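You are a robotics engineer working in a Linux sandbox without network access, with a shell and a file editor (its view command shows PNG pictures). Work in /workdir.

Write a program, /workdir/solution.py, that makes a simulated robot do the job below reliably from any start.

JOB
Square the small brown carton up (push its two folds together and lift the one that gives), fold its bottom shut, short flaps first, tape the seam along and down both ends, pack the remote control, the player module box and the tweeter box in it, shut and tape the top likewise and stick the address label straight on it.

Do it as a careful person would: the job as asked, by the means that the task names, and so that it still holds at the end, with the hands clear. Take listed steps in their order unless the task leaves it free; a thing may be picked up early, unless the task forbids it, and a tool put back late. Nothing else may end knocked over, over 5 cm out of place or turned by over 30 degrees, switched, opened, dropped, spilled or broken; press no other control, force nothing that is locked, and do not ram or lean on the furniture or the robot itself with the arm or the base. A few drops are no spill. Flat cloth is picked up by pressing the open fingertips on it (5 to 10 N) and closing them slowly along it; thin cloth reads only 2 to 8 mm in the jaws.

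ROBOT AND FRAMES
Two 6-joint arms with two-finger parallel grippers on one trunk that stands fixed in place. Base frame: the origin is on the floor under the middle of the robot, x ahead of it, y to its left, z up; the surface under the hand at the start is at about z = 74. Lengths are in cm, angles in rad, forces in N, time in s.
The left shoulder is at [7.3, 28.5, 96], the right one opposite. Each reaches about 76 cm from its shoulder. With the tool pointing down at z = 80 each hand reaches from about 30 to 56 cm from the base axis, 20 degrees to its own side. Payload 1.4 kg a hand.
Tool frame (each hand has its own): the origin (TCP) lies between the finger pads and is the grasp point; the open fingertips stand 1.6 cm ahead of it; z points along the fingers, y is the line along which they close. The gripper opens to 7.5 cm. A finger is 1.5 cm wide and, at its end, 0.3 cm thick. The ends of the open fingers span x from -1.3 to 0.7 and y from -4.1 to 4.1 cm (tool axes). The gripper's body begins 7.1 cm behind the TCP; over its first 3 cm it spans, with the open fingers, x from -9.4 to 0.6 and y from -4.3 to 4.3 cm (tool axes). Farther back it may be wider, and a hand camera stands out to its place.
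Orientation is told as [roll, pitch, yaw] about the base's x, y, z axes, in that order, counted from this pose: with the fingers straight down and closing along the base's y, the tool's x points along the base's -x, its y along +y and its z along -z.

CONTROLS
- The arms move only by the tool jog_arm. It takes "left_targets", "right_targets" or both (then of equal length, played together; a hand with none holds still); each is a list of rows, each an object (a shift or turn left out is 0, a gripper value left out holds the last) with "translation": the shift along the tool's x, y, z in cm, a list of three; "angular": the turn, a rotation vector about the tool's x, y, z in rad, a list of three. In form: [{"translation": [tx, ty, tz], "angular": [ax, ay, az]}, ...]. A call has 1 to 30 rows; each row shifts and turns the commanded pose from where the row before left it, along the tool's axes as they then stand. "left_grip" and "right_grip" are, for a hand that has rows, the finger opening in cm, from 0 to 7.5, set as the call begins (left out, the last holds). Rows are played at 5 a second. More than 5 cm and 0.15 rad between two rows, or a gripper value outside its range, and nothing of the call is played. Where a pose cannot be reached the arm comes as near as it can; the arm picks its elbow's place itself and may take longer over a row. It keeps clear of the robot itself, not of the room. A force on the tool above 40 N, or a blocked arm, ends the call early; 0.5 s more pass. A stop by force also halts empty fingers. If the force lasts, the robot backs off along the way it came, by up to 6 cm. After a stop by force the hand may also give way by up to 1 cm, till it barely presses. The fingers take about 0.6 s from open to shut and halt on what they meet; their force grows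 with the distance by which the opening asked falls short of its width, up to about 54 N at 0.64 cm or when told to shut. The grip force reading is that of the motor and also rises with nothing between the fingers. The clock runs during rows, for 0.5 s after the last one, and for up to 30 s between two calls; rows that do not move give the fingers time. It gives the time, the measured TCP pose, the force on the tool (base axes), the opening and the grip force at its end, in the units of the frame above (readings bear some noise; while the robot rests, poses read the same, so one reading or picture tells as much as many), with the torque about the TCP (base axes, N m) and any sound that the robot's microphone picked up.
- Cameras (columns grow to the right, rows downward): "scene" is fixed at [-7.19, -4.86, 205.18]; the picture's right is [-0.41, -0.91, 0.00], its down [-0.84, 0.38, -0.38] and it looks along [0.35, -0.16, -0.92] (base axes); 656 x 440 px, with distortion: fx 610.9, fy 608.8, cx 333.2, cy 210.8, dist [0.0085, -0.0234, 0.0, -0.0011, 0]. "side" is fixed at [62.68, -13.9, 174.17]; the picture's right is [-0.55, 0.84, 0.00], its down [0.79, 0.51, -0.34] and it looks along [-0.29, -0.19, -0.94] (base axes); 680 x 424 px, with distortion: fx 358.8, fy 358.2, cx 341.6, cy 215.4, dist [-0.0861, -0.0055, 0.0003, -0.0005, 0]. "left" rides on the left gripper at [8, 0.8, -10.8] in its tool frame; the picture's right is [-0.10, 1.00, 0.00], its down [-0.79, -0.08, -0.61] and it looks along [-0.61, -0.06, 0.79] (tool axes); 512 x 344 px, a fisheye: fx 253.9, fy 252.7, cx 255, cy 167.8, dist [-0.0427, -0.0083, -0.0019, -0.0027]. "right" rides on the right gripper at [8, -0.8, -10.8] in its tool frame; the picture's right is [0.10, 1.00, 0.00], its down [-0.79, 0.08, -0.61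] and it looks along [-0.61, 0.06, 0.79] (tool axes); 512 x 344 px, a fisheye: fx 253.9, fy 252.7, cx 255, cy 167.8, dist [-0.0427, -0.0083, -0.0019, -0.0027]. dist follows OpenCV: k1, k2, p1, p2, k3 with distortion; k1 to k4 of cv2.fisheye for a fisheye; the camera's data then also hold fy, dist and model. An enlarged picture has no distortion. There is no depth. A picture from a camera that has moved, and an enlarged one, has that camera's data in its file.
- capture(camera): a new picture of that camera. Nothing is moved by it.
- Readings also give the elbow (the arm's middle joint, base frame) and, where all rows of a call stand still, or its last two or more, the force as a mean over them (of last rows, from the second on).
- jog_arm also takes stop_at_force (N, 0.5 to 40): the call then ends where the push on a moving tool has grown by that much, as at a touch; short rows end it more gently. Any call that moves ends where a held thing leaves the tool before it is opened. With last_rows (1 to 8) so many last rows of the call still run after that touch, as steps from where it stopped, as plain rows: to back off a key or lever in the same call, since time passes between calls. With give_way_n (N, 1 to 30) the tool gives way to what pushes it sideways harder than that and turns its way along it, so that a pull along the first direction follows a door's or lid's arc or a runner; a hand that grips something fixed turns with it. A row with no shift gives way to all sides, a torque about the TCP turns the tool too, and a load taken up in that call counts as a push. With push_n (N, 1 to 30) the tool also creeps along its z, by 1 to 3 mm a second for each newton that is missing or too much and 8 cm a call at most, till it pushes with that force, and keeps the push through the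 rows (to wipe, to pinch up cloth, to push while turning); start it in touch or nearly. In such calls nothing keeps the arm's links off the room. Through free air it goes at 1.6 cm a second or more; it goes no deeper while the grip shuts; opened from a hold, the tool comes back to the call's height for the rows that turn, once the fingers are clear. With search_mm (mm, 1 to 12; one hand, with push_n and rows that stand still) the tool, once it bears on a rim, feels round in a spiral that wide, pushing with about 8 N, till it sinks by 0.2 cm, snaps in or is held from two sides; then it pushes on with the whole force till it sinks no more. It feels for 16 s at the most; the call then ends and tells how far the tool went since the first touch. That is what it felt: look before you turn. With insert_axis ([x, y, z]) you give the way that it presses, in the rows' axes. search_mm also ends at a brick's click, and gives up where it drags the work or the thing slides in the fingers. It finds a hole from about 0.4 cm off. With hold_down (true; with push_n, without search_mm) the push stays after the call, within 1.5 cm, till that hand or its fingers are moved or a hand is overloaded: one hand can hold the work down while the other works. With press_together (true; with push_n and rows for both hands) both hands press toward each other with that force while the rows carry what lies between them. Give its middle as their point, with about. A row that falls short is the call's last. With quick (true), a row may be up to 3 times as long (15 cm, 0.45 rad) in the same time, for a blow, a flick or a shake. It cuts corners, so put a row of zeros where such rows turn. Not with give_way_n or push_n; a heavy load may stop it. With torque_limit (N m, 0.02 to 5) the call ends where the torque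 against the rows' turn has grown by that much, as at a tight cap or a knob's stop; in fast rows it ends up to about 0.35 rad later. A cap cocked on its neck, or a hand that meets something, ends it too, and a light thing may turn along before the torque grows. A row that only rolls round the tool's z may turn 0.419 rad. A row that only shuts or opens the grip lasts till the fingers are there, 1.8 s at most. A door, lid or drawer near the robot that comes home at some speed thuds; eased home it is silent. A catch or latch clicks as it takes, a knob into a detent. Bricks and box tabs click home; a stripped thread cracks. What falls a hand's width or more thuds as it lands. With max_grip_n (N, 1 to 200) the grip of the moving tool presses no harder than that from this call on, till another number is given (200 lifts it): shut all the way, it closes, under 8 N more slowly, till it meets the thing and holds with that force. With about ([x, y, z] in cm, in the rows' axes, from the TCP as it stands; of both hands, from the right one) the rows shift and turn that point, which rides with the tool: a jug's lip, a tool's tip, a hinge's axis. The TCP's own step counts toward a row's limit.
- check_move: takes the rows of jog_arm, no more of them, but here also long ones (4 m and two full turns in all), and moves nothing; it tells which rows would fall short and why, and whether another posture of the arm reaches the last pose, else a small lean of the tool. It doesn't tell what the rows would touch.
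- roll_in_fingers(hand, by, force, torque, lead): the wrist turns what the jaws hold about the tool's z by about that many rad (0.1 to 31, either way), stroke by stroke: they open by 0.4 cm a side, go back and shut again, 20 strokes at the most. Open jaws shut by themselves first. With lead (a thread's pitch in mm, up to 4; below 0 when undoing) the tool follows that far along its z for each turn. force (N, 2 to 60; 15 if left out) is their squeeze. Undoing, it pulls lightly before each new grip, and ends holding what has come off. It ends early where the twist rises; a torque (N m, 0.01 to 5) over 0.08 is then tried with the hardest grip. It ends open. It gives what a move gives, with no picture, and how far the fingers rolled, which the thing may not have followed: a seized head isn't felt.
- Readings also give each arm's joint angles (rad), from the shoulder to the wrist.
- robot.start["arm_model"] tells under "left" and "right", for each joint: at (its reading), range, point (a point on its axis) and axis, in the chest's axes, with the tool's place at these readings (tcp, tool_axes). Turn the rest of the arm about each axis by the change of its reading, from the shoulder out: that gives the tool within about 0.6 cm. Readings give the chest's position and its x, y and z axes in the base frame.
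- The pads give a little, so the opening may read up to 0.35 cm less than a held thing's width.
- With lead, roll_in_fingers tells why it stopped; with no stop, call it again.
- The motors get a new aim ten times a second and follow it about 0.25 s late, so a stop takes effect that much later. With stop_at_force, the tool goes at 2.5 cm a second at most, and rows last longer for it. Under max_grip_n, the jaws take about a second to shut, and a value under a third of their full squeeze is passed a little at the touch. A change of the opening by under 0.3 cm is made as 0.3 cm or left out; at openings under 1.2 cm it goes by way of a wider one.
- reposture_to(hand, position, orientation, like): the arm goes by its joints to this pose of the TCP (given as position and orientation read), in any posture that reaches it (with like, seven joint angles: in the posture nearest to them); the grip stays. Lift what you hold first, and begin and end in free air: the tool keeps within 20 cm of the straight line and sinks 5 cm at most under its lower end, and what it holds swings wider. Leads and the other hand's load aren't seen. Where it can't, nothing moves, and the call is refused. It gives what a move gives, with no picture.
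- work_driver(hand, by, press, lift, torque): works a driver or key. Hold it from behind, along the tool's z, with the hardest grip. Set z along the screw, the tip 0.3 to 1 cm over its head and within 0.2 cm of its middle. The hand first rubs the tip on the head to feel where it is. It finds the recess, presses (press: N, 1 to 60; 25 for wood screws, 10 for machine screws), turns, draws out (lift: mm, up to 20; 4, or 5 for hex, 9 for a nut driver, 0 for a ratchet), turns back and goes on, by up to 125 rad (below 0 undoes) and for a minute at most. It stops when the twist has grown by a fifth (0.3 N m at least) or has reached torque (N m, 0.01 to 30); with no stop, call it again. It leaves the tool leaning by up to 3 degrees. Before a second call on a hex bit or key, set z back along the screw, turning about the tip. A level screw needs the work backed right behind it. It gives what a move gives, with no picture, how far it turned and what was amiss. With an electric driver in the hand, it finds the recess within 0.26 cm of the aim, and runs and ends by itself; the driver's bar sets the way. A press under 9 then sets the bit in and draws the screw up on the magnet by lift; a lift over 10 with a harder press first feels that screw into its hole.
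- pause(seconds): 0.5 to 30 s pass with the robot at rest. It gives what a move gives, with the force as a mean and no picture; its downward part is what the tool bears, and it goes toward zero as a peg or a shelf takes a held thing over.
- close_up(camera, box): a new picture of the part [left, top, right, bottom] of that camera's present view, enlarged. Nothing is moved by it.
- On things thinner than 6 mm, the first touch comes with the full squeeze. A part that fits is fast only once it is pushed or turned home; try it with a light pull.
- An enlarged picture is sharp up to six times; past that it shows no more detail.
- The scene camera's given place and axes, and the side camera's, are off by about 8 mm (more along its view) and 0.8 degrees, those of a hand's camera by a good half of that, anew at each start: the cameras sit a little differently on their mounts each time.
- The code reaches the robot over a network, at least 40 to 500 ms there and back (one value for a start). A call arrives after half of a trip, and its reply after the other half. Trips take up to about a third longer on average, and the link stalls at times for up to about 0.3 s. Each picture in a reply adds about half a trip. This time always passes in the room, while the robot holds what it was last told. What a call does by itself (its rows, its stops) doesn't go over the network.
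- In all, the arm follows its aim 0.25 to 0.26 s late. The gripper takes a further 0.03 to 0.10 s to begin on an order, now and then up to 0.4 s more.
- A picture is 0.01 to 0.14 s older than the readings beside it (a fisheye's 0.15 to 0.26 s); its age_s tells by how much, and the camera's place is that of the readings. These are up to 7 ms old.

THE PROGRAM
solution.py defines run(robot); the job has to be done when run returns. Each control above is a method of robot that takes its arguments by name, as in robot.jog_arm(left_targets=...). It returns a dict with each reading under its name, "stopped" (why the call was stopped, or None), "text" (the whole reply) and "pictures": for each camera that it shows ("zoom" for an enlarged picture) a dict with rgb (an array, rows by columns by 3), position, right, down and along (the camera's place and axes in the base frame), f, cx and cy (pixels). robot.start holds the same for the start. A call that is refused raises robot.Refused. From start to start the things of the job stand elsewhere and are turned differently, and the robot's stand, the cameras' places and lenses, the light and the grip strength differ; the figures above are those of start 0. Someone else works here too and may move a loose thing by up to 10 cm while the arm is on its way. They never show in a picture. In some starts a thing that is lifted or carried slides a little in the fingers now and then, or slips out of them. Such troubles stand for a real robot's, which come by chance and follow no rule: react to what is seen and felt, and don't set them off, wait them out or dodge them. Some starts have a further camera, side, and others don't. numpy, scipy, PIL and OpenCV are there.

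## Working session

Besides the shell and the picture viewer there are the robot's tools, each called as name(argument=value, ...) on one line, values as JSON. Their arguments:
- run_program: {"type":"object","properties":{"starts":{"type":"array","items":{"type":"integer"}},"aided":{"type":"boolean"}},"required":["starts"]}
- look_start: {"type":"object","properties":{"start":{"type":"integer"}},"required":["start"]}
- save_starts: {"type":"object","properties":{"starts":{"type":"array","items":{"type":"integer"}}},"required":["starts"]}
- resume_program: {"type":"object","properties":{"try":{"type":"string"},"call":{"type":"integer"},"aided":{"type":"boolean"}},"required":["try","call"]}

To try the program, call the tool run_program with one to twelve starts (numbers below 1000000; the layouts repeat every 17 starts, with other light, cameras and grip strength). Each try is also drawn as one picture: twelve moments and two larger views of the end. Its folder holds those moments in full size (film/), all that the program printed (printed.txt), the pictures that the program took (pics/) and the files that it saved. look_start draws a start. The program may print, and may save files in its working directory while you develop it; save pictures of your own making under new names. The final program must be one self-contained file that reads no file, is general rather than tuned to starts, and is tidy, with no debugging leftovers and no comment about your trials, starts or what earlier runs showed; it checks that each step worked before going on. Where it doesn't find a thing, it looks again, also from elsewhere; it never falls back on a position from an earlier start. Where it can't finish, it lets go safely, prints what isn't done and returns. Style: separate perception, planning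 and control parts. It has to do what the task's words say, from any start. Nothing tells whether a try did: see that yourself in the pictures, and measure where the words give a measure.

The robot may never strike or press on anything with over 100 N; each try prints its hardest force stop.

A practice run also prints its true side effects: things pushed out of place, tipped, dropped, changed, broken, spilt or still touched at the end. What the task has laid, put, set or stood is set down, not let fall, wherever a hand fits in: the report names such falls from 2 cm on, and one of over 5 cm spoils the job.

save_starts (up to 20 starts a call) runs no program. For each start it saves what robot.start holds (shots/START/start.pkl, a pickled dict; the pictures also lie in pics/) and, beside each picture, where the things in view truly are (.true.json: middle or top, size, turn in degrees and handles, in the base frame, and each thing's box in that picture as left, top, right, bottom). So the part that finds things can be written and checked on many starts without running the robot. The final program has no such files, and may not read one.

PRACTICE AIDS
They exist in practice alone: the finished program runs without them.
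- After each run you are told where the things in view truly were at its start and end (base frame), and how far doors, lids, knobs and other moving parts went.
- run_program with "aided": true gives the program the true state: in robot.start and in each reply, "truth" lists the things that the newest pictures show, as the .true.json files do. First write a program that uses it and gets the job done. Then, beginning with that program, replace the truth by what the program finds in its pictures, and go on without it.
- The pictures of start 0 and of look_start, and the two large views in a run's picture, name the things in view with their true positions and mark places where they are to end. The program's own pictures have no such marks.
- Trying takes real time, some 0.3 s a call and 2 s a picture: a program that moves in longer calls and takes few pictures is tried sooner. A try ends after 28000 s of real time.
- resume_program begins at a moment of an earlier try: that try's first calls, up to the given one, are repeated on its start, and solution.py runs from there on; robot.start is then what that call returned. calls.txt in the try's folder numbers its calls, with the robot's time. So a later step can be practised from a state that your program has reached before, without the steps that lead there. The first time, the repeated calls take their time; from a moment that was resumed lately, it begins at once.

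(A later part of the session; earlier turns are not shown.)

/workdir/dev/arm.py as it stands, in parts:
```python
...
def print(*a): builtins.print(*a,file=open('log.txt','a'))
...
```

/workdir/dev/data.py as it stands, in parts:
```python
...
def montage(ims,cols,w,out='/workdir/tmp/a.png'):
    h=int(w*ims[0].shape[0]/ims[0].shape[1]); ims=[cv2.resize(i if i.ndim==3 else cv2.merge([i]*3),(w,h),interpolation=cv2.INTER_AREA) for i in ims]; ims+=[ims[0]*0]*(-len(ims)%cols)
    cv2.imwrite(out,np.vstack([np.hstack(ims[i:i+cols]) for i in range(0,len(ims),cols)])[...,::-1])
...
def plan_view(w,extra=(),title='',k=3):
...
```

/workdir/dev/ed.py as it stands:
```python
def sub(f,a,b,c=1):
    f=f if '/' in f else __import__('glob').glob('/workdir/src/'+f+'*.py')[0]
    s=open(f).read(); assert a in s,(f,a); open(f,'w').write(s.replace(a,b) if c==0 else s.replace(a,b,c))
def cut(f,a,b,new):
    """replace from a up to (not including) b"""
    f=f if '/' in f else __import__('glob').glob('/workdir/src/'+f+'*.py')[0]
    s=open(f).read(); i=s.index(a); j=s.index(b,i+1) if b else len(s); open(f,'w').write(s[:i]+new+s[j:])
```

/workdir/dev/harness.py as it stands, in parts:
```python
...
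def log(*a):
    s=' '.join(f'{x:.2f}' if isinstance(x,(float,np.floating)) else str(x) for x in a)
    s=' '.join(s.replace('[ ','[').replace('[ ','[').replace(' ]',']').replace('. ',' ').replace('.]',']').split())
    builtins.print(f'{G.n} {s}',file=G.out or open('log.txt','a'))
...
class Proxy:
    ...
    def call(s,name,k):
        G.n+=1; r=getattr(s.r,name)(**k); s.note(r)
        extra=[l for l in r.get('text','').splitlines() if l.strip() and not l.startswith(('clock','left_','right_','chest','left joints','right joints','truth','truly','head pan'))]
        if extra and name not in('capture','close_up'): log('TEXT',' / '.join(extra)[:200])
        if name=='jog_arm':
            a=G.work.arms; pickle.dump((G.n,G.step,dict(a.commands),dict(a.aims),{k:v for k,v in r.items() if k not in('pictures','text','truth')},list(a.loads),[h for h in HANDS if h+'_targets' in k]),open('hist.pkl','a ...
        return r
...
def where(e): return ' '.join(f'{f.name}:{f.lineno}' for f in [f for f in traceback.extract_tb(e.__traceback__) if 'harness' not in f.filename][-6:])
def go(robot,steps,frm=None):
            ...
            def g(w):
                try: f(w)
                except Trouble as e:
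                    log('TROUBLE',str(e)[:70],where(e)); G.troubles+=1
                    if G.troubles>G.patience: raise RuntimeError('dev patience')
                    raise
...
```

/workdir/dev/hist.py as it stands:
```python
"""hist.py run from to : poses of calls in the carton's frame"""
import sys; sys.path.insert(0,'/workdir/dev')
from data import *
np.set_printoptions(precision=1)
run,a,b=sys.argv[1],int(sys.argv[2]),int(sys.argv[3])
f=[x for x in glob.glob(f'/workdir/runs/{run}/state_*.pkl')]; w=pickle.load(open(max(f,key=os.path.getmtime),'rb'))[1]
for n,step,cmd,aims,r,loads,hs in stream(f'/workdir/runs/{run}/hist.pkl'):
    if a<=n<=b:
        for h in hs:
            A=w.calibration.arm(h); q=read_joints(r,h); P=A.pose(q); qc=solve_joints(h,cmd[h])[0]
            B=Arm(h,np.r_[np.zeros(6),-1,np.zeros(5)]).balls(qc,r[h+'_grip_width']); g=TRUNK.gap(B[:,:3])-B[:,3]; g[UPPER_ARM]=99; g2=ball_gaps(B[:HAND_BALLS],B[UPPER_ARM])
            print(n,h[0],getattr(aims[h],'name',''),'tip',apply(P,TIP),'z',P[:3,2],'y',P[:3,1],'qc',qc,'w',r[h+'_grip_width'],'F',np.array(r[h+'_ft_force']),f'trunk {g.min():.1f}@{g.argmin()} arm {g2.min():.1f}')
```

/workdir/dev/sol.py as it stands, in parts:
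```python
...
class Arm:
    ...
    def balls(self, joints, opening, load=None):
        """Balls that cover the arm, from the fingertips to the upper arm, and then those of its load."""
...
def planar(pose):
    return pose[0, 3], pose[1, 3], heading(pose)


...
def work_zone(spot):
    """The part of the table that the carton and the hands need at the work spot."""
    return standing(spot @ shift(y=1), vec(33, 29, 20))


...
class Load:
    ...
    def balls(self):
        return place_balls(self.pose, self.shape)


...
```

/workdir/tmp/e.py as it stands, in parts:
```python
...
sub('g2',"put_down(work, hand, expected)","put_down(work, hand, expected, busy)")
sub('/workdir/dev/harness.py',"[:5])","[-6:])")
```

run_program(starts=[0,1,2,3,4,7], aided=true)

```text
start 0: the program ran to its end; ended at 531 s after 407 calls; force stops 0; side effects: pk gun is still touched; picture: runs/063_start0/film.png
truly, at the start (base frame, cm): small brown carton middle [29.0, -20.1, 74.2], turned -108.0 degrees; remote control middle [52.7, -26.6, 74.9], turned 166.0 degrees; small brown carton inside top [25.0, -18.8, 81.3], turned -108.0 degrees; player module box middle [52.0, -10.0, 75.4], turned 14.0 degrees; tweeter box middle [40.9, -7.2, 75.8], turned -176.0 degrees; address label middle [69.0, -8.2, 81.5], turned -141.0 degrees; small brown carton back wall middle [24.6, -33.4, 75.1], turned to 178.0 degrees (shut 90.0, open 0.0); small brown carton back top flap middle [32.6, -36.0, 75.1], turned to 0.0 degrees (shut 90.0, open 0.0); small brown carton back bottom flap middle [16.6, -30.7, 75.1], turned to 0.0 degrees (shut 90.0, open 0.0); small brown carton left bottom flap middle [22.3, -14.7, 74.8], turned to 0.0 degrees (shut 90.0, open 0.0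); small brown carton left wall middle [29.9, -17.2, 74.8], turned to 2.0 degrees (shut 90.0, open 0.0); small brown carton front top flap middle [36.9, -22.7, 74.2], turned to 0.0 degrees (shut 90.0, open 0.0); small brown carton front bottom flap middle [21.0, -17.5, 74.2], turned to 0.0 degrees (shut 90.0, open 0.0); small brown carton left top flap middle [37.5, -19.7, 74.8], turned to 0.0 degrees (shut 90.0, open 0.0); red tape gun middle [14.3, -51.4, 76.9], turned -26.0 degrees; carton leaflet middle [56.1, -52.1, 87.3], turned -128.0 degrees
truly, at the end (base frame, cm): small brown carton middle [51.7, -5.6, 85.9], turned 79.0 degrees; remote control middle [65.9, -23.8, 74.9], turned 59.0 degrees; small brown carton inside top [44.7, -4.2, 90.1], turned 79.0 degrees; player module box middle [38.8, -47.8, 75.4], turned 29.0 degrees; tweeter box middle [47.9, 9.2, 75.8], turned -116.0 degrees; address label middle [69.0, -8.2, 81.5], turned -141.0 degrees; red tape gun middle [38.5, -16.9, 99.1], turned -142.0 degrees; small brown carton right bottom flap middle [45.9, 2.4, 90.3], turned to 90.0 degrees (shut 90.0, open 0.0); small brown carton back bottom flap middle [41.2, -3.4, 90.7], turned to 90.3 degrees (shut 90.0, open 0.0); small brown carton front bottom flap middle [48.2, -4.9, 90.7], turned to 90.3 degrees (shut 90.0, open 0.0); small brown carton left bottom flap middle [43.5, -10.6, 90.3], turned to 90.0 degrees (shut 90.0, open 0.0); small brown carton right wall middle [46.6, 5.9, 85.9], turned to 89.3 degrees (shut 90.0, open 0.0); small brown carton back wall middle [37.7, -2.7, 85.9], turned to 90.7 degrees (shut 90.0, open 0.0); small brown carton left wall middle [42.7, -14.1, 85.9], turned to 89.3 degrees (shut 90.0, open 0.0); small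 brown carton right top flap middle [46.7, 5.9, 77.9], turned to 0.0 degrees (shut 90.0, open 0.0); small brown carton back top flap middle [37.7, -2.7, 77.5], turned to 0.0 degrees (shut 90.0, open 0.0)
truly, parts that move: small brown carton back wall turns from 90 (shut) to 0 (open) degrees: 178 at the start, 45 to 178 on the way, 90.7 at the end; small brown carton back top flap turns from 90 (shut) to 0 (open) degrees: 0 at the start, 0 to 3.7 on the way, 0 at the end; small brown carton back bottom flap turns from 90 (shut) to 0 (open) degrees: 0 at the start, -11.3 to 90.4 on the way, 90.3 at the end; small brown carton left bottom flap turns from 90 (shut) to 0 (open) degrees: 0 at the start, 0 to 122.3 on the way, 90 at the end; small brown carton left wall turns from 90 (shut) to 0 (open) degrees: 2 at the start, 2 to 135 on the way, 89.3 at the end; small brown carton front top flap turns from 90 (shut) to 0 (open) degrees: 0 at the start, -2 to 1.7 on the way, 0.4 at the end; small brown carton front bottom flap turns from 90 (shut) to 0 (open) degrees: 0 at the start, -0.4 to 90.3 on the way, 90.3 at the end; small brown carton left top flap turns from 90 (shut) to 0 (open) degrees: 0 at the start, 0 to 0 on the way, 0 at the end

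start 1: the program ran to its end; ended at 866 s after 667 calls; force stops 0; side effects: pk tweeter is still touched; picture: runs/063_start1/film.png
truly, at the start (base frame, cm): remote control middle [50.0, -16.0, 74.9], turned -176.0 degrees; small brown carton inside top [29.7, -10.9, 81.3], turned -137.0 degrees; player module box middle [51.9, 10.0, 75.4], turned -178.0 degrees; tweeter box middle [55.0, -4.6, 75.8], turned 89.0 degrees; address label middle [65.9, -10.6, 81.5], turned -131.0 degrees; small brown carton front top flap middle [38.3, -20.1, 74.2], turned to 0.0 degrees (shut 90.0, open 0.0); small brown carton left top flap middle [40.3, -17.7, 74.8], turned to 0.0 degrees (shut 90.0, open 0.0); small brown carton left wall middle [34.8, -11.9, 74.8], turned to 2.0 degrees (shut 90.0, open 0.0); small brown carton back top flap middle [28.1, -29.6, 75.1], turned to 0.0 degrees (shut 90.0, open 0.0); small brown carton back wall middle [22.4, -23.5, 75.1], turned to 178.0 degrees (shut 90.0, open 0.0); small brown carton right top flap middle [25.6, -31.4, 74.4], turned to -0.0 degrees (shut 90.0, open 0.0); small brown carton left bottom flap middle [29.4, -6.1, 74.8], turned to 0.0 degrees (shut 90.0, open 0.0); small brown carton front bottom flap middle [26.9, -7.8, 74.2], turned to 0.0 degrees (shut 90.0, open 0.0); small brown carton back bottom flap middle [16.7, -17.4, 75.1], turned to 0.0 degrees (shut 90.0, open 0.0); carton leaflet middle [52.9, -49.6, 87.3], turned -133.0 degrees; label feeder middle [68.4, -12.8, 77.7], turned -131.0 degrees
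truly, at the end (base frame, cm): small brown carton middle [35.6, -12.5, 79.0], turned 95.0 degrees; remote control middle [46.7, -10.8, 75.7], turned -178.0 degrees; player module box middle [40.4, -10.5, 76.1], turned -84.0 degrees; tweeter box middle [44.1, -6.6, 95.4], turned -84.0 degrees; address label middle [65.9, -10.6, 81.5], turned -131.0 degrees; small brown carton right top flap middle [41.8, -1.7, 87.0], turned to -0.2 degrees (shut 90.0, open 0.0); small brown carton back top flap middle [50.0, -11.2, 87.4], turned to -1.2 degrees (shut 90.0, open 0.0); small brown carton front top flap middle [35.6, -12.5, 87.4], turned to -0.6 degrees (shut 90.0, open 0.0); small brown carton left top flap middle [43.7, -22.0, 87.0], turned to 0.2 degrees (shut 90.0, open 0.0); small brown carton right wall middle [41.8, -1.7, 79.0], turned to 89.8 degrees (shut 90.0, open 0.0); small brown carton back wall middle [49.9, -11.2, 79.0], turned to 90.2 degrees (shut 90.0, open 0.0); small brown carton right bottom flap middle [42.1, -5.2, 74.6], turned to 89.9 degrees (shut 90.0, open 0.0); small brown carton back bottom flap middle [46.3, -11.5, 74.2], turned to 90.2 degrees (shut 90.0, open 0.0); small brown carton left wall middle [43.7, -22.0, 79.0], turned to 89.8 degrees (shut 90.0, open 0.0); small brown carton front bottom flap middle [39.1, -12.2, 74.2], turned to 90.2 degrees (shut 90.0, open 0.0); small brown carton left bottom flap middle [43.3, -18.4, 74.6], turned to 89.9 degrees (shut 90.0, open 0.0)
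truly, parts that move: small brown carton front top flap turns from 90 (shut) to 0 (open) degrees: 0 at the start, -1.4 to 8.2 on the way, -0.6 at the end; small brown carton left top flap turns from 90 (shut) to 0 (open) degrees: 0 at the start, 0 to 0.5 on the way, 0.2 at the end; small brown carton left wall turns from 90 (shut) to 0 (open) degrees: 2 at the start, 2 to 135 on the way, 89.8 at the end; small brown carton back top flap turns from 90 (shut) to 0 (open) degrees: 0 at the start, -12 to 4.6 on the way, -1.2 at the end; small brown carton back wall turns from 90 (shut) to 0 (open) degrees: 178 at the start, 45 to 178 on the way, 90.2 at the end; small brown carton right top flap turns from 90 (shut) to 0 (open) degrees: -0 at the start, -1.3 to -0 on the way, -0.2 at the end; small brown carton left bottom flap turns from 90 (shut) to 0 (open) degrees: 0 at the start, 0 to 120.3 on the way, 89.9 at the end; small brown carton front bottom flap turns from 90 (shut) to 0 (open) degrees: 0 at the start, -1 to 90.3 on the way, 90.2 at the end

start 2: the program ran to its end; ended at 131 s after 109 calls; force stops 0; side effects: none; picture: runs/063_start2/film.png
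truly, at the start (base frame, cm): small brown carton middle [25.4, 3.5, 74.2], turned -82.0 degrees; remote control middle [48.9, 15.4, 74.9], turned 88.0 degrees; small brown carton inside top [21.2, 2.8, 81.3], turned -82.0 degrees; player module box middle [38.6, 40.5, 75.4], turned 109.0 degrees; tweeter box middle [31.4, 21.9, 75.8], turned 38.0 degrees; address label middle [48.4, 37.5, 81.5], turned -86.0 degrees; small brown carton left wall middle [25.0, 6.4, 74.8], turned to 2.0 degrees (shut 90.0, open 0.0); small brown carton left top flap middle [32.9, 7.6, 74.8], turned to 0.0 degrees (shut 90.0, open 0.0); small brown carton front top flap middle [33.7, 4.7, 74.2], turned to 0.0 degrees (shut 90.0, open 0.0); small brown carton left bottom flap middle [17.1, 5.3, 74.8], turned to 0.0 degrees (shut 90.0, open 0.0); small brown carton front bottom flap middle [17.1, 2.2, 74.2], turned to 0.0 degrees (shut 90.0, open 0.0); small brown carton back wall middle [27.4, -10.4, 75.1], turned to 178.0 degrees (shut 90.0, open 0.0); small brown carton back top flap middle [35.7, -9.2, 75.1], turned to 0.0 degrees (shut 90.0, open 0.0); small brown carton back bottom flap middle [19.2, -11.6, 75.1], turned to 0.0 degrees (shut 90.0, open 0.0); label feeder middle [51.7, 37.7, 77.7], turned -86.0 degrees; red tape gun middle [35.4, -36.9, 76.9], turned 6.0 degrees
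truly, at the end (base frame, cm): small brown carton middle [40.7, -0.6, 74.2], turned -109.0 degrees; remote control middle [44.7, 21.3, 74.9], turned 59.0 degrees; small brown carton inside top [36.7, 0.8, 81.3], turned -109.0 degrees; player module box middle [38.6, 40.5, 75.4], turned 109.0 degrees; tweeter box middle [31.4, 21.9, 75.8], turned 38.0 degrees; address label middle [48.4, 37.5, 81.5], turned -86.0 degrees; small brown carton left wall middle [43.9, 8.8, 81.4], turned to 87.3 degrees (shut 90.0, open 0.0); small brown carton left top flap middle [51.4, 6.1, 81.4], turned to 1.4 degrees (shut 90.0, open 0.0); small brown carton left bottom flap middle [36.3, 11.4, 81.4], turned to -0.0 degrees (shut 90.0, open 0.0); small brown carton back wall middle [40.4, -1.2, 88.5], turned to 92.7 degrees (shut 90.0, open 0.0); small brown carton back top flap middle [48.4, -3.9, 88.5], turned to -0.0 degrees (shut 90.0, open 0.0); small brown carton back bottom flap middle [32.5, 1.6, 88.5], turned to -0.0 degrees (shut 90.0, open 0.0); label feeder middle [51.7, 37.7, 77.7], turned -86.0 degrees; small brown carton front top flap middle [48.6, -3.3, 74.2], turned to 0.4 degrees (shut 90.0, open 0.0); small brown carton front bottom flap middle [32.7, 2.2, 74.2], turned to 0.6 degrees (shut 90.0, open 0.0); small brown carton right wall middle [37.2, -10.5, 81.4], turned to 87.3 degrees (shut 90.0, open 0.0)
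truly, parts that move: small brown carton left wall turns from 90 (shut) to 0 (open) degrees: 2 at the start, 2 to 135 on the way, 87.3 at the end; small brown carton left top flap turns from 90 (shut) to 0 (open) degrees: 0 at the start, 0 to 1.6 on the way, 1.4 at the end; small brown carton front top flap turns from 90 (shut) to 0 (open) degrees: 0 at the start, 0 to 0.4 on the way, 0.4 at the end; small brown carton left bottom flap turns from 90 (shut) to 0 (open) degrees: 0 at the start, 0 to 0 on the way, -0 at the end; small brown carton front bottom flap turns from 90 (shut) to 0 (open) degrees: 0 at the start, 0 to 0.6 on the way, 0.6 at the end; small brown carton back wall turns from 90 (shut) to 0 (open) degrees: 178 at the start, 45 to 178 on the way, 92.7 at the end; small brown carton back top flap turns from 90 (shut) to 0 (open) degrees: 0 at the start, 0 to 0 on the way, -0 at the end; small brown carton back bottom flap turns from 90 (shut) to 0 (open) degrees: 0 at the start, 0 to 0 on the way, -0 at the end

start 3: the program ran to its end; ended at 318 s after 189 calls; force stops 0; side effects: none; picture: runs/063_start3/film.png
truly, at the start (base frame, cm): small brown carton middle [31.3, -29.7, 74.2], turned -128.0 degrees; remote control middle [50.2, -2.2, 74.9], turned 154.0 degrees; small brown carton inside top [28.0, -27.2, 81.3], turned -128.0 degrees; player module box middle [51.5, -24.2, 75.4], turned -39.0 degrees; tweeter box middle [37.8, -10.9, 75.8], turned -35.0 degrees; address label middle [62.4, -16.9, 81.5], turned -120.0 degrees; small brown carton left wall middle [33.1, -27.3, 74.8], turned to 2.0 degrees (shut 90.0, open 0.0); small brown carton left top flap middle [39.5, -32.2, 74.8], turned to 0.0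 degrees (shut 90.0, open 0.0); small brown carton front top flap middle [37.9, -34.8, 74.2], turned to 0.0 degrees (shut 90.0, open 0.0); small brown carton back wall middle [22.8, -40.8, 75.1], turned to 178.0 degrees (shut 90.0, open 0.0); small brown carton left bottom flap middle [26.8, -22.5, 74.8], turned to 0.0 degrees (shut 90.0, open 0.0); small brown carton front bottom flap middle [24.6, -24.6, 74.2], turned to 0.0 degrees (shut 90.0, open 0.0); small brown carton back top flap middle [29.4, -45.9, 75.1], turned to 0.0 degrees (shut 90.0, open 0.0); small brown carton back bottom flap middle [16.1, -35.7, 75.1], turned to 0.0 degrees (shut 90.0, open 0.0); carton leaflet middle [55.5, -58.3, 87.3], turned -134.0 degrees; label feeder middle [65.2, -18.5, 77.7], turned -120.0 degrees
truly, at the end (base frame, cm): small brown carton middle [45.9, -22.8, 74.2], turned -91.0 degrees; remote control middle [50.2, -2.0, 74.9], turned 153.0 degrees; player module box middle [45.9, 8.7, 75.4], turned 53.0 degrees; tweeter box middle [38.8, -0.2, 75.8], turned 60.0 degrees; address label middle [62.4, -16.9, 81.5], turned -120.0 degrees; small brown carton back bottom flap middle [37.6, -25.7, 89.4], turned to -19.7 degrees (shut 90.0, open 0.0); small brown carton left bottom flap middle [38.1, -14.0, 81.2], turned to 0.0 degrees (shut 90.0, open 0.0); small brown carton back wall middle [45.8, -25.9, 88.2], turned to 102.8 degrees (shut 90.0, open 0.0); small brown carton left wall middle [46.1, -14.2, 81.2], turned to 77.2 degrees (shut 90.0, open 0.0); small brown carton front bottom flap middle [37.5, -22.6, 74.2], turned to 1.1 degrees (shut 90.0, open 0.0); small brown carton right bottom flap middle [37.6, -34.3, 81.1], turned to 0.0 degrees (shut 90.0,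 open 0.0); small brown carton right wall middle [45.6, -34.5, 81.2], turned to 77.2 degrees (shut 90.0, open 0.0); small brown carton left top flap middle [54.1, -14.4, 81.2], turned to 0.8 degrees (shut 90.0, open 0.0); small brown carton back top flap middle [54.2, -26.1, 88.2], turned to 0.5 degrees (shut 90.0, open 0.0); small brown carton front top flap middle [54.3, -23.0, 74.2], turned to 0.9 degrees (shut 90.0, open 0.0); small brown carton right top flap middle [53.6, -34.7, 81.1], turned to 0.1 degrees (shut 90.0, open 0.0)
truly, parts that move: small brown carton left wall turns from 90 (shut) to 0 (open) degrees: 2 at the start, 2 to 135 on the way, 77.2 at the end; small brown carton left top flap turns from 90 (shut) to 0 (open) degrees: 0 at the start, 0 to 1.9 on the way, 0.8 at the end; small brown carton front top flap turns from 90 (shut) to 0 (open) degrees: 0 at the start, 0 to 1.4 on the way, 0.9 at the end; small brown carton back wall turns from 90 (shut) to 0 (open) degrees: 178 at the start, 45 to 178 on the way, 102.8 at the end; small brown carton left bottom flap turns from 90 (shut) to 0 (open) degrees: 0 at the start, 0 to 0 on the way, 0 at the end; small brown carton front bottom flap turns from 90 (shut) to 0 (open) degrees: 0 at the start, 0 to 1.3 on the way, 1.1 at the end; small brown carton back top flap turns from 90 (shut) to 0 (open) degrees: 0 at the start, 0 to 0.6 on the way, 0.5 at the end; small brown carton back bottom flap turns from 90 (shut) to 0 (open) degrees: 0 at the start, -45.3 to 0 on the way, -19.7 at the end

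start 4: the program ran to its end; ended at 181 s after 174 calls; force stops 0; side effects: none; picture: runs/063_start4/film.png
truly, at the start (base frame, cm): small brown carton middle [39.6, -22.9, 74.2], turned -128.0 degrees; remote control middle [50.0, 3.1, 74.9], turned -156.0 degrees; small brown carton inside top [36.3, -20.4, 81.3], turned -128.0 degrees; player module box middle [59.2, 7.9, 75.4], turned -39.0 degrees; tweeter box middle [36.0, -0.9, 75.8], turned -93.0 degrees; address label middle [64.8, -4.7, 81.5], turned -103.0 degrees; small brown carton back bottom flap middle [24.5, -28.9, 75.1], turned to 0.0 degrees (shut 90.0, open 0.0); small brown carton back wall middle [31.1, -34.0, 75.1], turned to 178.0 degrees (shut 90.0, open 0.0); small brown carton front bottom flap middle [33.0, -17.8, 74.2], turned to 0.0 degrees (shut 90.0, open 0.0); small brown carton left bottom flap middle [35.2, -15.7, 74.8], turned to 0.0 degrees (shut 90.0, open 0.0); small brown carton left wall middle [41.5, -20.6, 74.8], turned to 2.0 degrees (shut 90.0, open 0.0); small brown carton back top flap middle [37.8, -39.1, 75.1], turned to 0.0 degrees (shut 90.0, open 0.0); small brown carton front top flap middle [46.3, -28.1, 74.2], turned to 0.0 degrees (shut 90.0, open 0.0); small brown carton left top flap middle [47.8, -25.4, 74.8], turned to 0.0 degrees (shut 90.0, open 0.0); carton leaflet middle [58.2, -46.1, 87.3], turned -136.0 degrees; red tape gun middle [9.5, -55.9, 76.9], turned -15.0 degrees
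truly, at the end (base frame, cm): small brown carton middle [43.0, -16.8, 85.9], turned -120.0 degrees; remote control middle [50.0, 3.1, 74.9], turned -156.0 degrees; small brown carton inside top [49.2, -20.4, 90.1], turned -120.0 degrees; player module box middle [59.2, 7.9, 75.4], turned -39.0 degrees; tweeter box middle [36.3, -0.1, 75.8], turned -86.0 degrees; address label middle [64.8, -4.7, 81.5], turned -103.0 degrees; small brown carton right bottom flap middle [42.8, -30.7, 93.9], turned to -0.0 degrees (shut 90.0, open 0.0); small brown carton front bottom flap middle [43.0, -16.8, 94.3], turned to 0.1 degrees (shut 90.0, open 0.0); small brown carton left bottom flap middle [53.2, -13.3, 93.9], turned to 1.2 degrees (shut 90.0, open 0.0); small brown carton right wall middle [42.9, -30.7, 85.9], turned to 74.3 degrees (shut 90.0, open 0.0); small brown carton left wall middle [53.3, -13.2, 85.9], turned to 74.3 degrees (shut 90.0, open 0.0); small brown carton back bottom flap middle [54.0, -27.6, 94.1], turned to -16.8 degrees (shut 90.0, open 0.0); small brown carton right top flap middle [42.9, -30.7, 77.9], turned to 0.4 degrees (shut 90.0, open 0.0); small brown carton back wall middle [53.1, -27.1, 85.9], turned to 105.7 degrees (shut 90.0, open 0.0); small brown carton front top flap middle [43.1, -16.8, 77.5], turned to 1.2 degrees (shut 90.0, open 0.0); small brown carton left top flap middle [53.3, -13.2, 77.9], turned to -0.1 degrees (shut 90.0, open 0.0)
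truly, parts that move: small brown carton back bottom flap turns from 90 (shut) to 0 (open) degrees: 0 at the start, -39.4 to 0 on the way, -16.8 at the end; small brown carton back wall turns from 90 (shut) to 0 (open) degrees: 178 at the start, 45 to 178 on the way, 105.7 at the end; small brown carton front bottom flap turns from 90 (shut) to 0 (open) degrees: 0 at the start, 0 to 0.1 on the way, 0.1 at the end; small brown carton left bottom flap turns from 90 (shut) to 0 (open) degrees: 0 at the start, 0 to 3.2 on the way, 1.2 at the end; small brown carton left wall turns from 90 (shut) to 0 (open) degrees: 2 at the start, 2 to 135 on the way, 74.3 at the end; small brown carton back top flap turns from 90 (shut) to 0 (open) degrees: 0 at the start, 0 to 1.1 on the way, 1.1 at the end; small brown carton front top flap turns from 90 (shut) to 0 (open) degrees: 0 at the start, 0 to 7.2 on the way, 1.2 at the end; small brown carton left top flap turns from 90 (shut) to 0 (open) degrees: 0 at the start, -0.1 to 0 on the way, -0.1 at the end

start 7: the program ran to its end; ended at 217 s after 187 calls; force stops 1, the hardest at 40 N; side effects: pk carton is still touched; pk leaflet is still touched; picture: runs/063_start7/film.png
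truly, at the start (base frame, cm): small brown carton middle [23.8, -21.7, 74.2], turned -123.0 degrees; remote control middle [48.5, -17.2, 74.9], turned -143.0 degrees; small brown carton inside top [20.3, -19.4, 81.3], turned -123.0 degrees; player module box middle [49.4, 7.7, 75.4], turned -43.0 degrees; tweeter box middle [33.3, -6.3, 75.8], turned 35.0 degrees; address label middle [52.7, -6.1, 81.5], turned -136.0 degrees; small brown carton left top flap middle [32.2, -23.6, 74.8], turned to 0.0 degrees (shut 90.0, open 0.0); small brown carton front top flap middle [30.9, -26.3, 74.2], turned to 0.0 degrees (shut 90.0, open 0.0); carton leaflet middle [50.6, -45.7, 87.3], turned -127.0 degrees; small brown carton left wall middle [25.5, -19.2, 74.8], turned to 2.0 degrees (shut 90.0, open 0.0); small brown carton back top flap middle [23.2, -38.0, 75.1], turned to 0.0 degrees (shut 90.0, open 0.0); small brown carton left bottom flap middle [18.8, -14.9, 74.8], turned to 0.0 degrees (shut 90.0, open 0.0); small brown carton front bottom flap middle [16.8, -17.2, 74.2], turned to 0.0 degrees (shut 90.0, open 0.0); small brown carton back wall middle [16.2, -33.5, 75.1], turned to 178.0 degrees (shut 90.0, open 0.0); label feeder middle [55.0, -8.5, 77.7], turned -136.0 degrees; small brown carton back bottom flap middle [9.2, -28.9, 75.1], turned to 0.0 degrees (shut 90.0, open 0.0)
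truly, at the end (base frame, cm): small brown carton middle [31.2, -15.2, 74.2], turned -105.0 degrees; remote control middle [23.9, -53.4, 74.9], turned -30.0 degrees; small brown carton inside top [27.2, -14.1, 81.3], turned -105.0 degrees; player module box middle [49.4, 7.7, 75.4], turned -43.0 degrees; tweeter box middle [35.8, 6.3, 75.8], turned -123.0 degrees; address label middle [52.7, -6.1, 81.5], turned -136.0 degrees; small brown carton left wall middle [32.0, -12.2, 75.2], turned to 5.5 degrees (shut 90.0, open 0.0); small brown carton right wall middle [26.8, -31.6, 74.8], turned to 5.5 degrees (shut 90.0, open 0.0); small brown carton left bottom flap middle [24.3, -10.1, 75.3], turned to -0.6 degrees (shut 90.0, open 0.0); small brown carton left top flap middle [39.7, -14.3, 75.2], turned to 0.1 degrees (shut 90.0, open 0.0); small brown carton right top flap middle [34.5, -33.6, 74.9], turned to 0.2 degrees (shut 90.0, open 0.0); small brown carton back wall middle [27.6, -28.6, 75.9], turned to 174.5 degrees (shut 90.0, open 0.0); small brown carton right bottom flap middle [19.1, -29.5, 74.8], turned to -0.0 degrees (shut 90.0, open 0.0); small brown carton front bottom flap middle [23.1, -13.0, 74.2], turned to 0.5 degrees (shut 90.0, open 0.0); small brown carton front top flap middle [39.3, -17.3, 74.2], turned to 0.0 degrees (shut 90.0, open 0.0); small brown carton back top flap middle [35.7, -30.8, 75.9], turned to -0.4 degrees (shut 90.0, open 0.0)
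truly, parts that move: small brown carton left top flap turns from 90 (shut) to 0 (open) degrees: 0 at the start, 0 to 0.1 on the way, 0.1 at the end; small brown carton front top flap turns from 90 (shut) to 0 (open) degrees: 0 at the start, 0 to 0.1 on the way, 0 at the end; small brown carton left wall turns from 90 (shut) to 0 (open) degrees: 2 at the start, 2 to 11.3 on the way, 5.5 at the end; small brown carton back top flap turns from 90 (shut) to 0 (open) degrees: 0 at the start, -0.4 to 0.6 on the way, -0.4 at the end; small brown carton left bottom flap turns from 90 (shut) to 0 (open) degrees: 0 at the start, -0.7 to 0 on the way, -0.6 at the end; small brown carton front bottom flap turns from 90 (shut) to 0 (open) degrees: 0 at the start, 0 to 0.5 on the way, 0.5 at the end; small brown carton back wall turns from 90 (shut) to 0 (open) degrees: 178 at the start, 168.7 to 178 on the way, 174.5 at the end; small brown carton back bottom flap turns from 90 (shut) to 0 (open) degrees: 0 at the start, 0 to 0.5 on the way, 0.5 at the end
```

```bash
cd /workdir; for s in 0 1 2 3 4 7; do echo "## $s"; grep -v "heard: rip\|^[0-9]* done" runs/063_start$s/log.txt | cut -c1-190 | tail -32; done
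```

```text
## 0
0 == survey t=0 cpu=1
27 == room t=38 cpu=7
27 siding twee l [41 -7] [48 9] 0s
45 siding play r [52 -10] [39 -48] 0s
65 siding remo r [53 -26] [63 -24] 0s
82 held remo [0 0] 0.00 [0.6 -1.1 -0.2]
85 siding remo r [63 -24] [66 -24] 0s
129 == square t=143 cpu=18
157 == up1 t=178 cpu=20
173 == seal1 t=204 cpu=21
306 TEXT heard: snap
322 == about1 t=405 cpu=41
359 == seal2 t=457 cpu=48
405 TEXT heard: snap
407 FAIL RuntimeError dev abort persist:2707 seal:2607 lay_strip:2578 play:2098
407 == fail t=531 cpu=59
## 1
147 judge 0.05 0.15 0.03 0.09 0.02 0.19 0.14 0.62 [-0.1 0 0.3]
147 tight up1 carto settle -0.48
168 judge 0.12 0.09 0.14 0.08 0.51 0.07 [0 -0.1 -0.1]
168 == seal1 t=220 cpu=29
290 TEXT heard: snap
306 == about1 t=414 cpu=51
343 == seal2 t=468 cpu=58
354 see tape None
356 see tape None
357 TEXT left hand out of reach, approached as far as the arm can: row 18 (row 18: the arm would meet the robot's body; short by 2.6 cm and 0.122 rad)
399 TEXT heard: snap
415 == up2 t=586 cpu=74
444 == pack1 t=631 cpu=77
476 TEXT the right forearm leant on something, up to 8 N
477 TEXT the right forearm leant on something, up to 8 N
478 TEXT the right forearm leant on something, up to 5 N
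483 == pack2 t=669 cpu=84
495 siding play r [52 10] [43 -32] 0s
546 == pack3 t=738 cpu=92
572 held twee [0.4 -0.6] 4.00 [-0.2 -0.1 0.4]
579 held twee [-0.4 1.3] -1.00 [-0.1 0.2 -1.1]
579 TROUBLE the tweeter box slides in the fingers pack:2638
584 held twee [0 -0] -0.00 [-0 -0 -1]
587 held twee [-0 0] -1.00 [-0.2 -0.2 -1.1]
623 held twee [-0.4 1.3] 0.00 [-0.1 0.2 -1]
623 TROUBLE the tweeter box slides in the fingers pack:2638
628 held twee [0.1 -0] -0.00 [-0 0 -1]
631 held twee [-0 -0] -0.00 [-0.2 -0.3 -1.1]
667 held twee [-0.4 1.3] 1.00 [-0 0.1 -1]
667 TROUBLE the tweeter box slides in the fingers pack:2638
667 FAIL RuntimeError dev patience persist:2707
667 == fail t=864 cpu=109
## 2
0 == survey t=0 cpu=1
27 == room t=36 cpu=7
27 siding remo l [49 15] [45 21] 0s
69 == square t=79 cpu=15
75 TEXT right hand out of reach, approached as far as the arm can: row 3 (row 3: the arm would meet the robot's body; short by 0.9 cm and 0.035 rad)
97 == up1 t=116 cpu=18
97 TROUBLE the hands have no room at the carton stand_up:2436 raise_up:2412 approach:2073
101 TROUBLE the hands have no room at the carton stand_up:2436 raise_up:2412 approach:2073
105 TROUBLE the hands have no room at the carton stand_up:2436 raise_up:2412 approach:2073
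109 TROUBLE the hands have no room at the carton stand_up:2436 raise_up:2412 approach:2073
109 FAIL RuntimeError dev patience persist:2707
109 == fail t=131 cpu=18
## 3
0 == survey t=0 cpu=1
27 == room t=46 cpu=7
27 siding twee r [38 -11] [39 0] 0s
49 siding play l [51 -24] [45 9] 0s
64 held play [-0.1 0.2] 3.00 [0.3 0 0.9]
65 held play [-0.1 0.1] 0.00 [0.4 -0 0.9]
68 held play [-0 -0.1] 2.00 [-0.2 0.6 1.4]
89 == square t=158 cpu=19
117 == up1 t=207 cpu=21
137 judge 0.16 0.12 0.17 0.11 0.18 0.60 [0 0 0.2]
144 TROUBLE the jaws miss a flap stand_up:2436 raise_up:2415 pinch_flaps:2407
152 judge 0.15 0.61 [-0.1 0 0.3]
159 TROUBLE the jaws miss a flap stand_up:2436 raise_up:2415 pinch_flaps:2407
167 judge 0.18 0.60 [-0.2 0.1 0.4]
174 TROUBLE the jaws miss a flap stand_up:2436 raise_up:2415 pinch_flaps:2407
182 judge 0.16 0.59 [0.1 -0 -0.3]
189 TROUBLE the jaws miss a flap stand_up:2436 raise_up:2415 pinch_flaps:2407
189 FAIL RuntimeError dev patience persist:2707
189 == fail t=318 cpu=28
## 4
0 == survey t=0 cpu=1
27 == room t=33 cpu=7
48 == square t=58 cpu=14
76 == up1 t=95 cpu=17
92 TEXT stopped in row 4 (left hand): the held thing left the tool; the commanded pose is now the measured one
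92 judge 0.05 0.17 0.05 0.23 [-0.2 -4.5 24.9]
92 TROUBLE a move was stopped (stopped in row 4 (left hand): the held thing left raise_up:2419 judge:2213 look_around:2162 travel:2143 follow:1954 _play:2028
105 judge 0.11 0.11 0.11 0.13 0.17 0.09 0.20 0.17 [-8.1 -0.1 25.7]
118 judge 0.17 0.09 0.17 0.08 0.19 0.08 0.21 0.23 [-8.1 -0.1 25.7]
131 judge 0.17 0.08 0.17 0.09 0.19 0.08 0.22 0.19 [-8.1 -0.1 25.7]
144 judge 0.18 0.09 0.18 0.07 0.18 0.08 0.21 0.23 [-8.1 -0.1 25.7]
157 judge 0.19 0.08 0.18 0.08 0.20 0.08 0.23 0.23 [-8.1 -0.1 25.7]
170 judge 0.17 0.08 0.18 0.07 0.19 0.07 0.22 0.19 [-8.1 -0.1 25.7]
174 FAIL RuntimeError gave up
174 == fail t=181 cpu=32
## 7
145 TEXT stops so far: 1, the hardest at 40 N
146 TEXT right hand out of reach, approached as far as the arm can: row 9 (row 9: the arm would meet the robot's body; short by 0.4 cm and 0.017 rad) / stops so far: 1, the hardest at 40 N
147 TEXT right hand out of reach, approached as far as the arm can: row 1 (row 1: the arm would meet the robot's body; short by 1.2 cm and 0.052 rad) / stops so far: 1, the hardest at 40 N
148 TEXT right hand out of reach, approached as far as the arm can: row 1 (row 1: the arm would meet the robot's body; short by 0.6 cm and 0.017 rad) / stops so far: 1, the hardest at 40 N
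149 TEXT the right forearm leant on something, up to 25 N / stops so far: 2, the hardest at 40 N / stopped in row 9 (right hand): the arm was blocked (hand on something outside); the command
149 TROUBLE a move was stopped (stopped in row 9 (right hand): the arm was blocked square_up:2394 play:2098 move:1931 _play:2028
150 TEXT stops so far: 2, the hardest at 40 N
151 TEXT stops so far: 2, the hardest at 40 N
152 TEXT stops so far: 2, the hardest at 40 N
153 TEXT stops so far: 2, the hardest at 40 N
154 TEXT stops so far: 2, the hardest at 40 N
159 TEXT stops so far: 2, the hardest at 40 N
164 TEXT stops so far: 2, the hardest at 40 N
165 TEXT right hand out of reach, approached as far as the arm can: row 10 (row 10: the arm would meet the robot's body; short by 0.3 cm and 0.017 rad) / stops so far: 2, the hardest at 40 N
166 TEXT right hand out of reach, approached as far as the arm can: row 1 (row 1: the arm would meet the robot's body; short by 1.3 cm and 0.052 rad) / stops so far: 2, the hardest at 40 N
167 TEXT right hand out of reach, approached as far as the arm can: row 1 (row 1: the arm would meet the robot's body; short by 0.5 cm and 0.017 rad) / stops so far: 2, the hardest at 40 N
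168 TEXT the right forearm leant on something, up to 24 N / stops so far: 3, the hardest at 40 N / stopped in row 9 (right hand): the arm was blocked (hand on something outside); the command
168 TROUBLE a move was stopped (stopped in row 9 (right hand): the arm was blocked square_up:2394 play:2098 move:1931 _play:2028
169 TEXT stops so far: 3, the hardest at 40 N
170 TEXT stops so far: 3, the hardest at 40 N
171 TEXT stops so far: 3, the hardest at 40 N
172 TEXT stops so far: 3, the hardest at 40 N
173 TEXT stops so far: 3, the hardest at 40 N
178 TEXT stops so far: 3, the hardest at 40 N
183 TEXT stops so far: 3, the hardest at 40 N
184 TEXT right hand out of reach, approached as far as the arm can: row 9 (row 9: the arm would meet the robot's body; short by 0.4 cm and 0.017 rad) / stops so far: 3, the hardest at 40 N
185 TEXT right hand out of reach, approached as far as the arm can: row 1 (row 1: the arm would meet the robot's body; short by 1.2 cm and 0.052 rad) / stops so far: 3, the hardest at 40 N
186 TEXT right hand out of reach, approached as far as the arm can: row 1 (row 1: the arm would meet the robot's body; short by 0.5 cm and 0.017 rad) / stops so far: 3, the hardest at 40 N
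187 TEXT the right forearm leant on something, up to 26 N / stops so far: 4, the hardest at 40 N / stopped in row 10 (right hand): the arm was blocked (hand on something outside); the comman
187 TROUBLE a move was stopped (stopped in row 10 (right hand): the arm was blocke square_up:2394 play:2098 move:1931 _play:2028
187 FAIL RuntimeError dev patience persist:2707
187 == fail t=217 cpu=31
```

```bash
cd /workdir; python3 - <<'E'
import sys; sys.path.insert(0,'dev')
from ed import *
H='/workdir/dev/harness.py'
sub(H,"'truly','head pan'))]","'truly','head pan','stops so far'))]")
sub(H,"log('TEXT',' / '.join(extra)[:200])","log('TEXT',' / '.join(extra).replace(' hand out of reach, approached as far as the arm can','').replace('; the commanded pose is now the measured one','')[:130])")
sub(H,"log('TROUBLE',str(e)[:70],where(e))","log('TROUBLE',str(e)[:18 if 'stopped' in str(e) else 60],where(e).split(' play')[0])")
E
grep -v "stops so far" runs/063_start7/log.txt | head -20 | cut -c1-150; grep "tight\|TEXT" runs/063_start7/log.txt | head -6| cut -c1-250; head -14 runs/063_start1/log.txt | cut -c1-150; python3 dev/hist.py 063_start7 144 149
python3 - <<'E'
import sys; sys.path.insert(0,'/workdir/dev')
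from data import *
ims=[]
for s,st in ((7,'fail'),(2,'up1'),(3,'up1'),(4,'up1'),(1,'up1'),(0,'up1')):
    w=pickle.load(open(f'runs/063_start{s}/state_{st}.pkl','rb'))[1]; print(s,np.array(planar(w.spot))*[1,1,57.3],np.array(planar(w.world.carton.foot))*[1,1,57.3])
    im=plan_view(w.world,[(work_zone(w.spot),(255,0,255))],s)
    for h in HANDS:
        for b in w.arms.balls(h): cv2.circle(im,(int((55-b[1])*3),int((92-b[0])*3)),int(b[3]*3),(0,0,0),1)
    ims.append(im)
montage(ims,3,450)
E
```

```text
0 == survey t=0 cpu=1
27 == room t=37 cpu=7
27 siding twee l [33 -6] [36 6] 0s
38 held twee [-0.2 0.9] 3.00 [0.2 -0.1 -1.1]
39 held twee [-0 0] 0.00 [0.2 -0.1 -1.1]
42 held twee [-0 0] 0.00 [0.1 -0.2 -1.1]
45 siding remo r [49 -17] [24 -54] 0s
55 see remot [1.1 -0.1 2.9]
59 held remo [-0.7 0.8] -1.00 [1.5 -0.2 -1]
60 held remo [-0 0] -0.00 [1.6 -0.2 -1]
81 see tweet [0 0 5.6]
102 see tweet [0.1 -0 5.3]
109 == square t=134 cpu=27
117 TEXT right hand out of reach, approached as far as the arm can: row 2 (row 2: the arm would meet the robot's body; short by 1.1 cm and 0.052 rad)
123 judge 0.45 0.66 [0.2 -0.1 0.5]
130 TROUBLE a move was stopped (stopped in row 4 (left hand): the force on the too square_up:2391 play:2098 move:1931 _play:2028
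139 judge 0.52 0.68 [0 -0.1 0.3]
149 TROUBLE a move was stopped (stopped in row 9 (right hand): the arm was blocked square_up:2394 play:2098 move:1931 _play:2028
168 TROUBLE a move was stopped (stopped in row 9 (right hand): the arm was blocked square_up:2394 play:2098 move:1931 _play:2028
187 TROUBLE a move was stopped (stopped in row 10 (right hand): the arm was blocke square_up:2394 play:2098 move:1931 _play:2028
117 TEXT right hand out of reach, approached as far as the arm can: row 2 (row 2: the arm would meet the robot's body; short by 1.1 cm and 0.052 rad)
130 TEXT stops so far: 1, the hardest at 40 N / stopped in row 4 (left hand): the force on the tool passed its limit at 40 N (the readings are from after the stop); the commanded pose is now the measured one
131 TEXT stops so far: 1, the hardest at 40 N
132 TEXT stops so far: 1, the hardest at 40 N
133 TEXT stops so far: 1, the hardest at 40 N
134 TEXT stops so far: 1, the hardest at 40 N
0 == survey t=0 cpu=1
27 == room t=36 cpu=7
27 siding twee r [55 -4] [33 -45] 0s
41 held twee [-0.2 -0.3] 5.00 [-0.3 0.1 -0.2]
47 siding remo r [50 -16] [24 -51] 0s
61 held remo [0.1 0.8] 1.00 [0 -0.3 -0.2]
90 == square t=112 cpu=21
118 done [44.4 -9.9 7.4] y-124 r0 Rw87
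118 == up1 t=151 cpu=23
134 TEXT stopped in row 4 (left hand): the held thing left the tool; the commanded pose is now the measured one
134 judge 0.06 0.12 0.11 0.12 [9.6 -7.5 20.6]
134 TROUBLE a move was stopped (stopped in row 4 (left hand): the held thing left raise_up:2419 judge:2213 look_around:2162 travel:2143 follow:1954 _p
147 judge 0.05 0.15 0.03 0.09 0.02 0.19 0.14 0.62 [-0.1 0 0.3]
147 tight up1 carto settle -0.48
145 l lower tip [35.3 -3.4 74. ] z [-0.2 -0.5 -0.8] y [ 0.2  0.8 -0.6] qc [-0.6  0.9  1.7  0.4  0.5 -0.4] w 0.0 F [ 6.  -2.9  2.5] trunk 9.5@30 arm 18.2
145 r lower tip [ 25.5 -40.4  74.1] z [-0.   0.6 -0.8] y [-0.   0.8  0.6] qc [-0.8  0.6  2.2  0.6 -0.4 -0.9] w 0.97 F [ 0.4 -0.9  4.6] trunk 4.0@30 arm 14.6
146 l pinch tip [34.6 -5.1 74.2] z [-0.2 -0.6 -0.8] y [ 0.2  0.8 -0.6] qc [-0.7  0.9  1.6  0.3  0.7 -0.5] w 0.0 F [ 1.2 11.7  5. ] trunk 9.1@30 arm 18.6
146 r pinch tip [ 25.4 -38.4  74.2] z [-0.   0.6 -0.8] y [-0.   0.8  0.6] qc [-0.7  0.5  2.2  0.8 -0.6 -0.8] w 0.92 F [ -3.7 -10.3   0.3] trunk -0.3@30 arm 12.1
147 l squeeze tip [34.5 -5.2 74.2] z [-0.2 -0.6 -0.8] y [ 0.2  0.8 -0.6] qc [-0.7  0.9  1.6  0.2  0.8 -0.5] w 0.0 F [ 6.2 12.9  3.1] trunk 8.8@30 arm 18.7
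147 r squeeze tip [ 25.4 -38.4  74.2] z [-0.   0.6 -0.8] y [-0.   0.8  0.6] qc [-0.7  0.6  2.3  0.9 -0.7 -0.8] w 0.92 F [-3.4 -9.5  0.7] trunk 0.6@30 arm 9.9
148 l lift tip [34.6 -5.2 74.2] z [-0.2 -0.6 -0.8] y [ 0.2  0.8 -0.6] qc [-0.7  0.9  1.6  0.3  0.6 -0.5] w 0.0 F [ 0.9 13.8  3.9] trunk 9.6@30 arm 18.5
148 r lift tip [ 25.4 -38.4  74.2] z [-0.   0.6 -0.8] y [-0.   0.8  0.6] qc [-0.3  0.1  2.2  0.9 -0.6 -0.4] w 0.92 F [ -3.3 -11.2   1.1] trunk 5.3@30 arm 6.3
149 l leave tip [34.6 -5.6 74.1] z [-0.2 -0.6 -0.8] y [ 0.2  0.8 -0.6] qc [-0.6  0.8  1.7  0.4  0.6 -0.4] w 0.0 F [0.1 0.1 0.1] trunk 10.5@30 arm 18.3
149 r leave tip [ 25.2 -39.6  74.2] z [ 0.1  0.8 -0.7] y [0.1 0.6 0.8] qc [-0.8  0.4  2.1  1.  -0.4 -0.8] w 1.0 F [ 1.6 -2.6  2.8] trunk 6.1@4 arm 12.3
7 [  38.  -22. -100.] [  29.9  -21.4 -105.9]
2 [ 40. -14. -95.] [  40.3   -0.9 -109.1]
3 [  40.  -24. -100.] [  37.3  -27.5 -111.9]
4 [ 40. -22. -95.] [  38.7  -21.3 -124.6]
1 [ 42. -12. -90.] [  44.3  -10.  -123.5]
0 [ 42. -16. -95.] [ 39.6 -14.3 -98.7]
```

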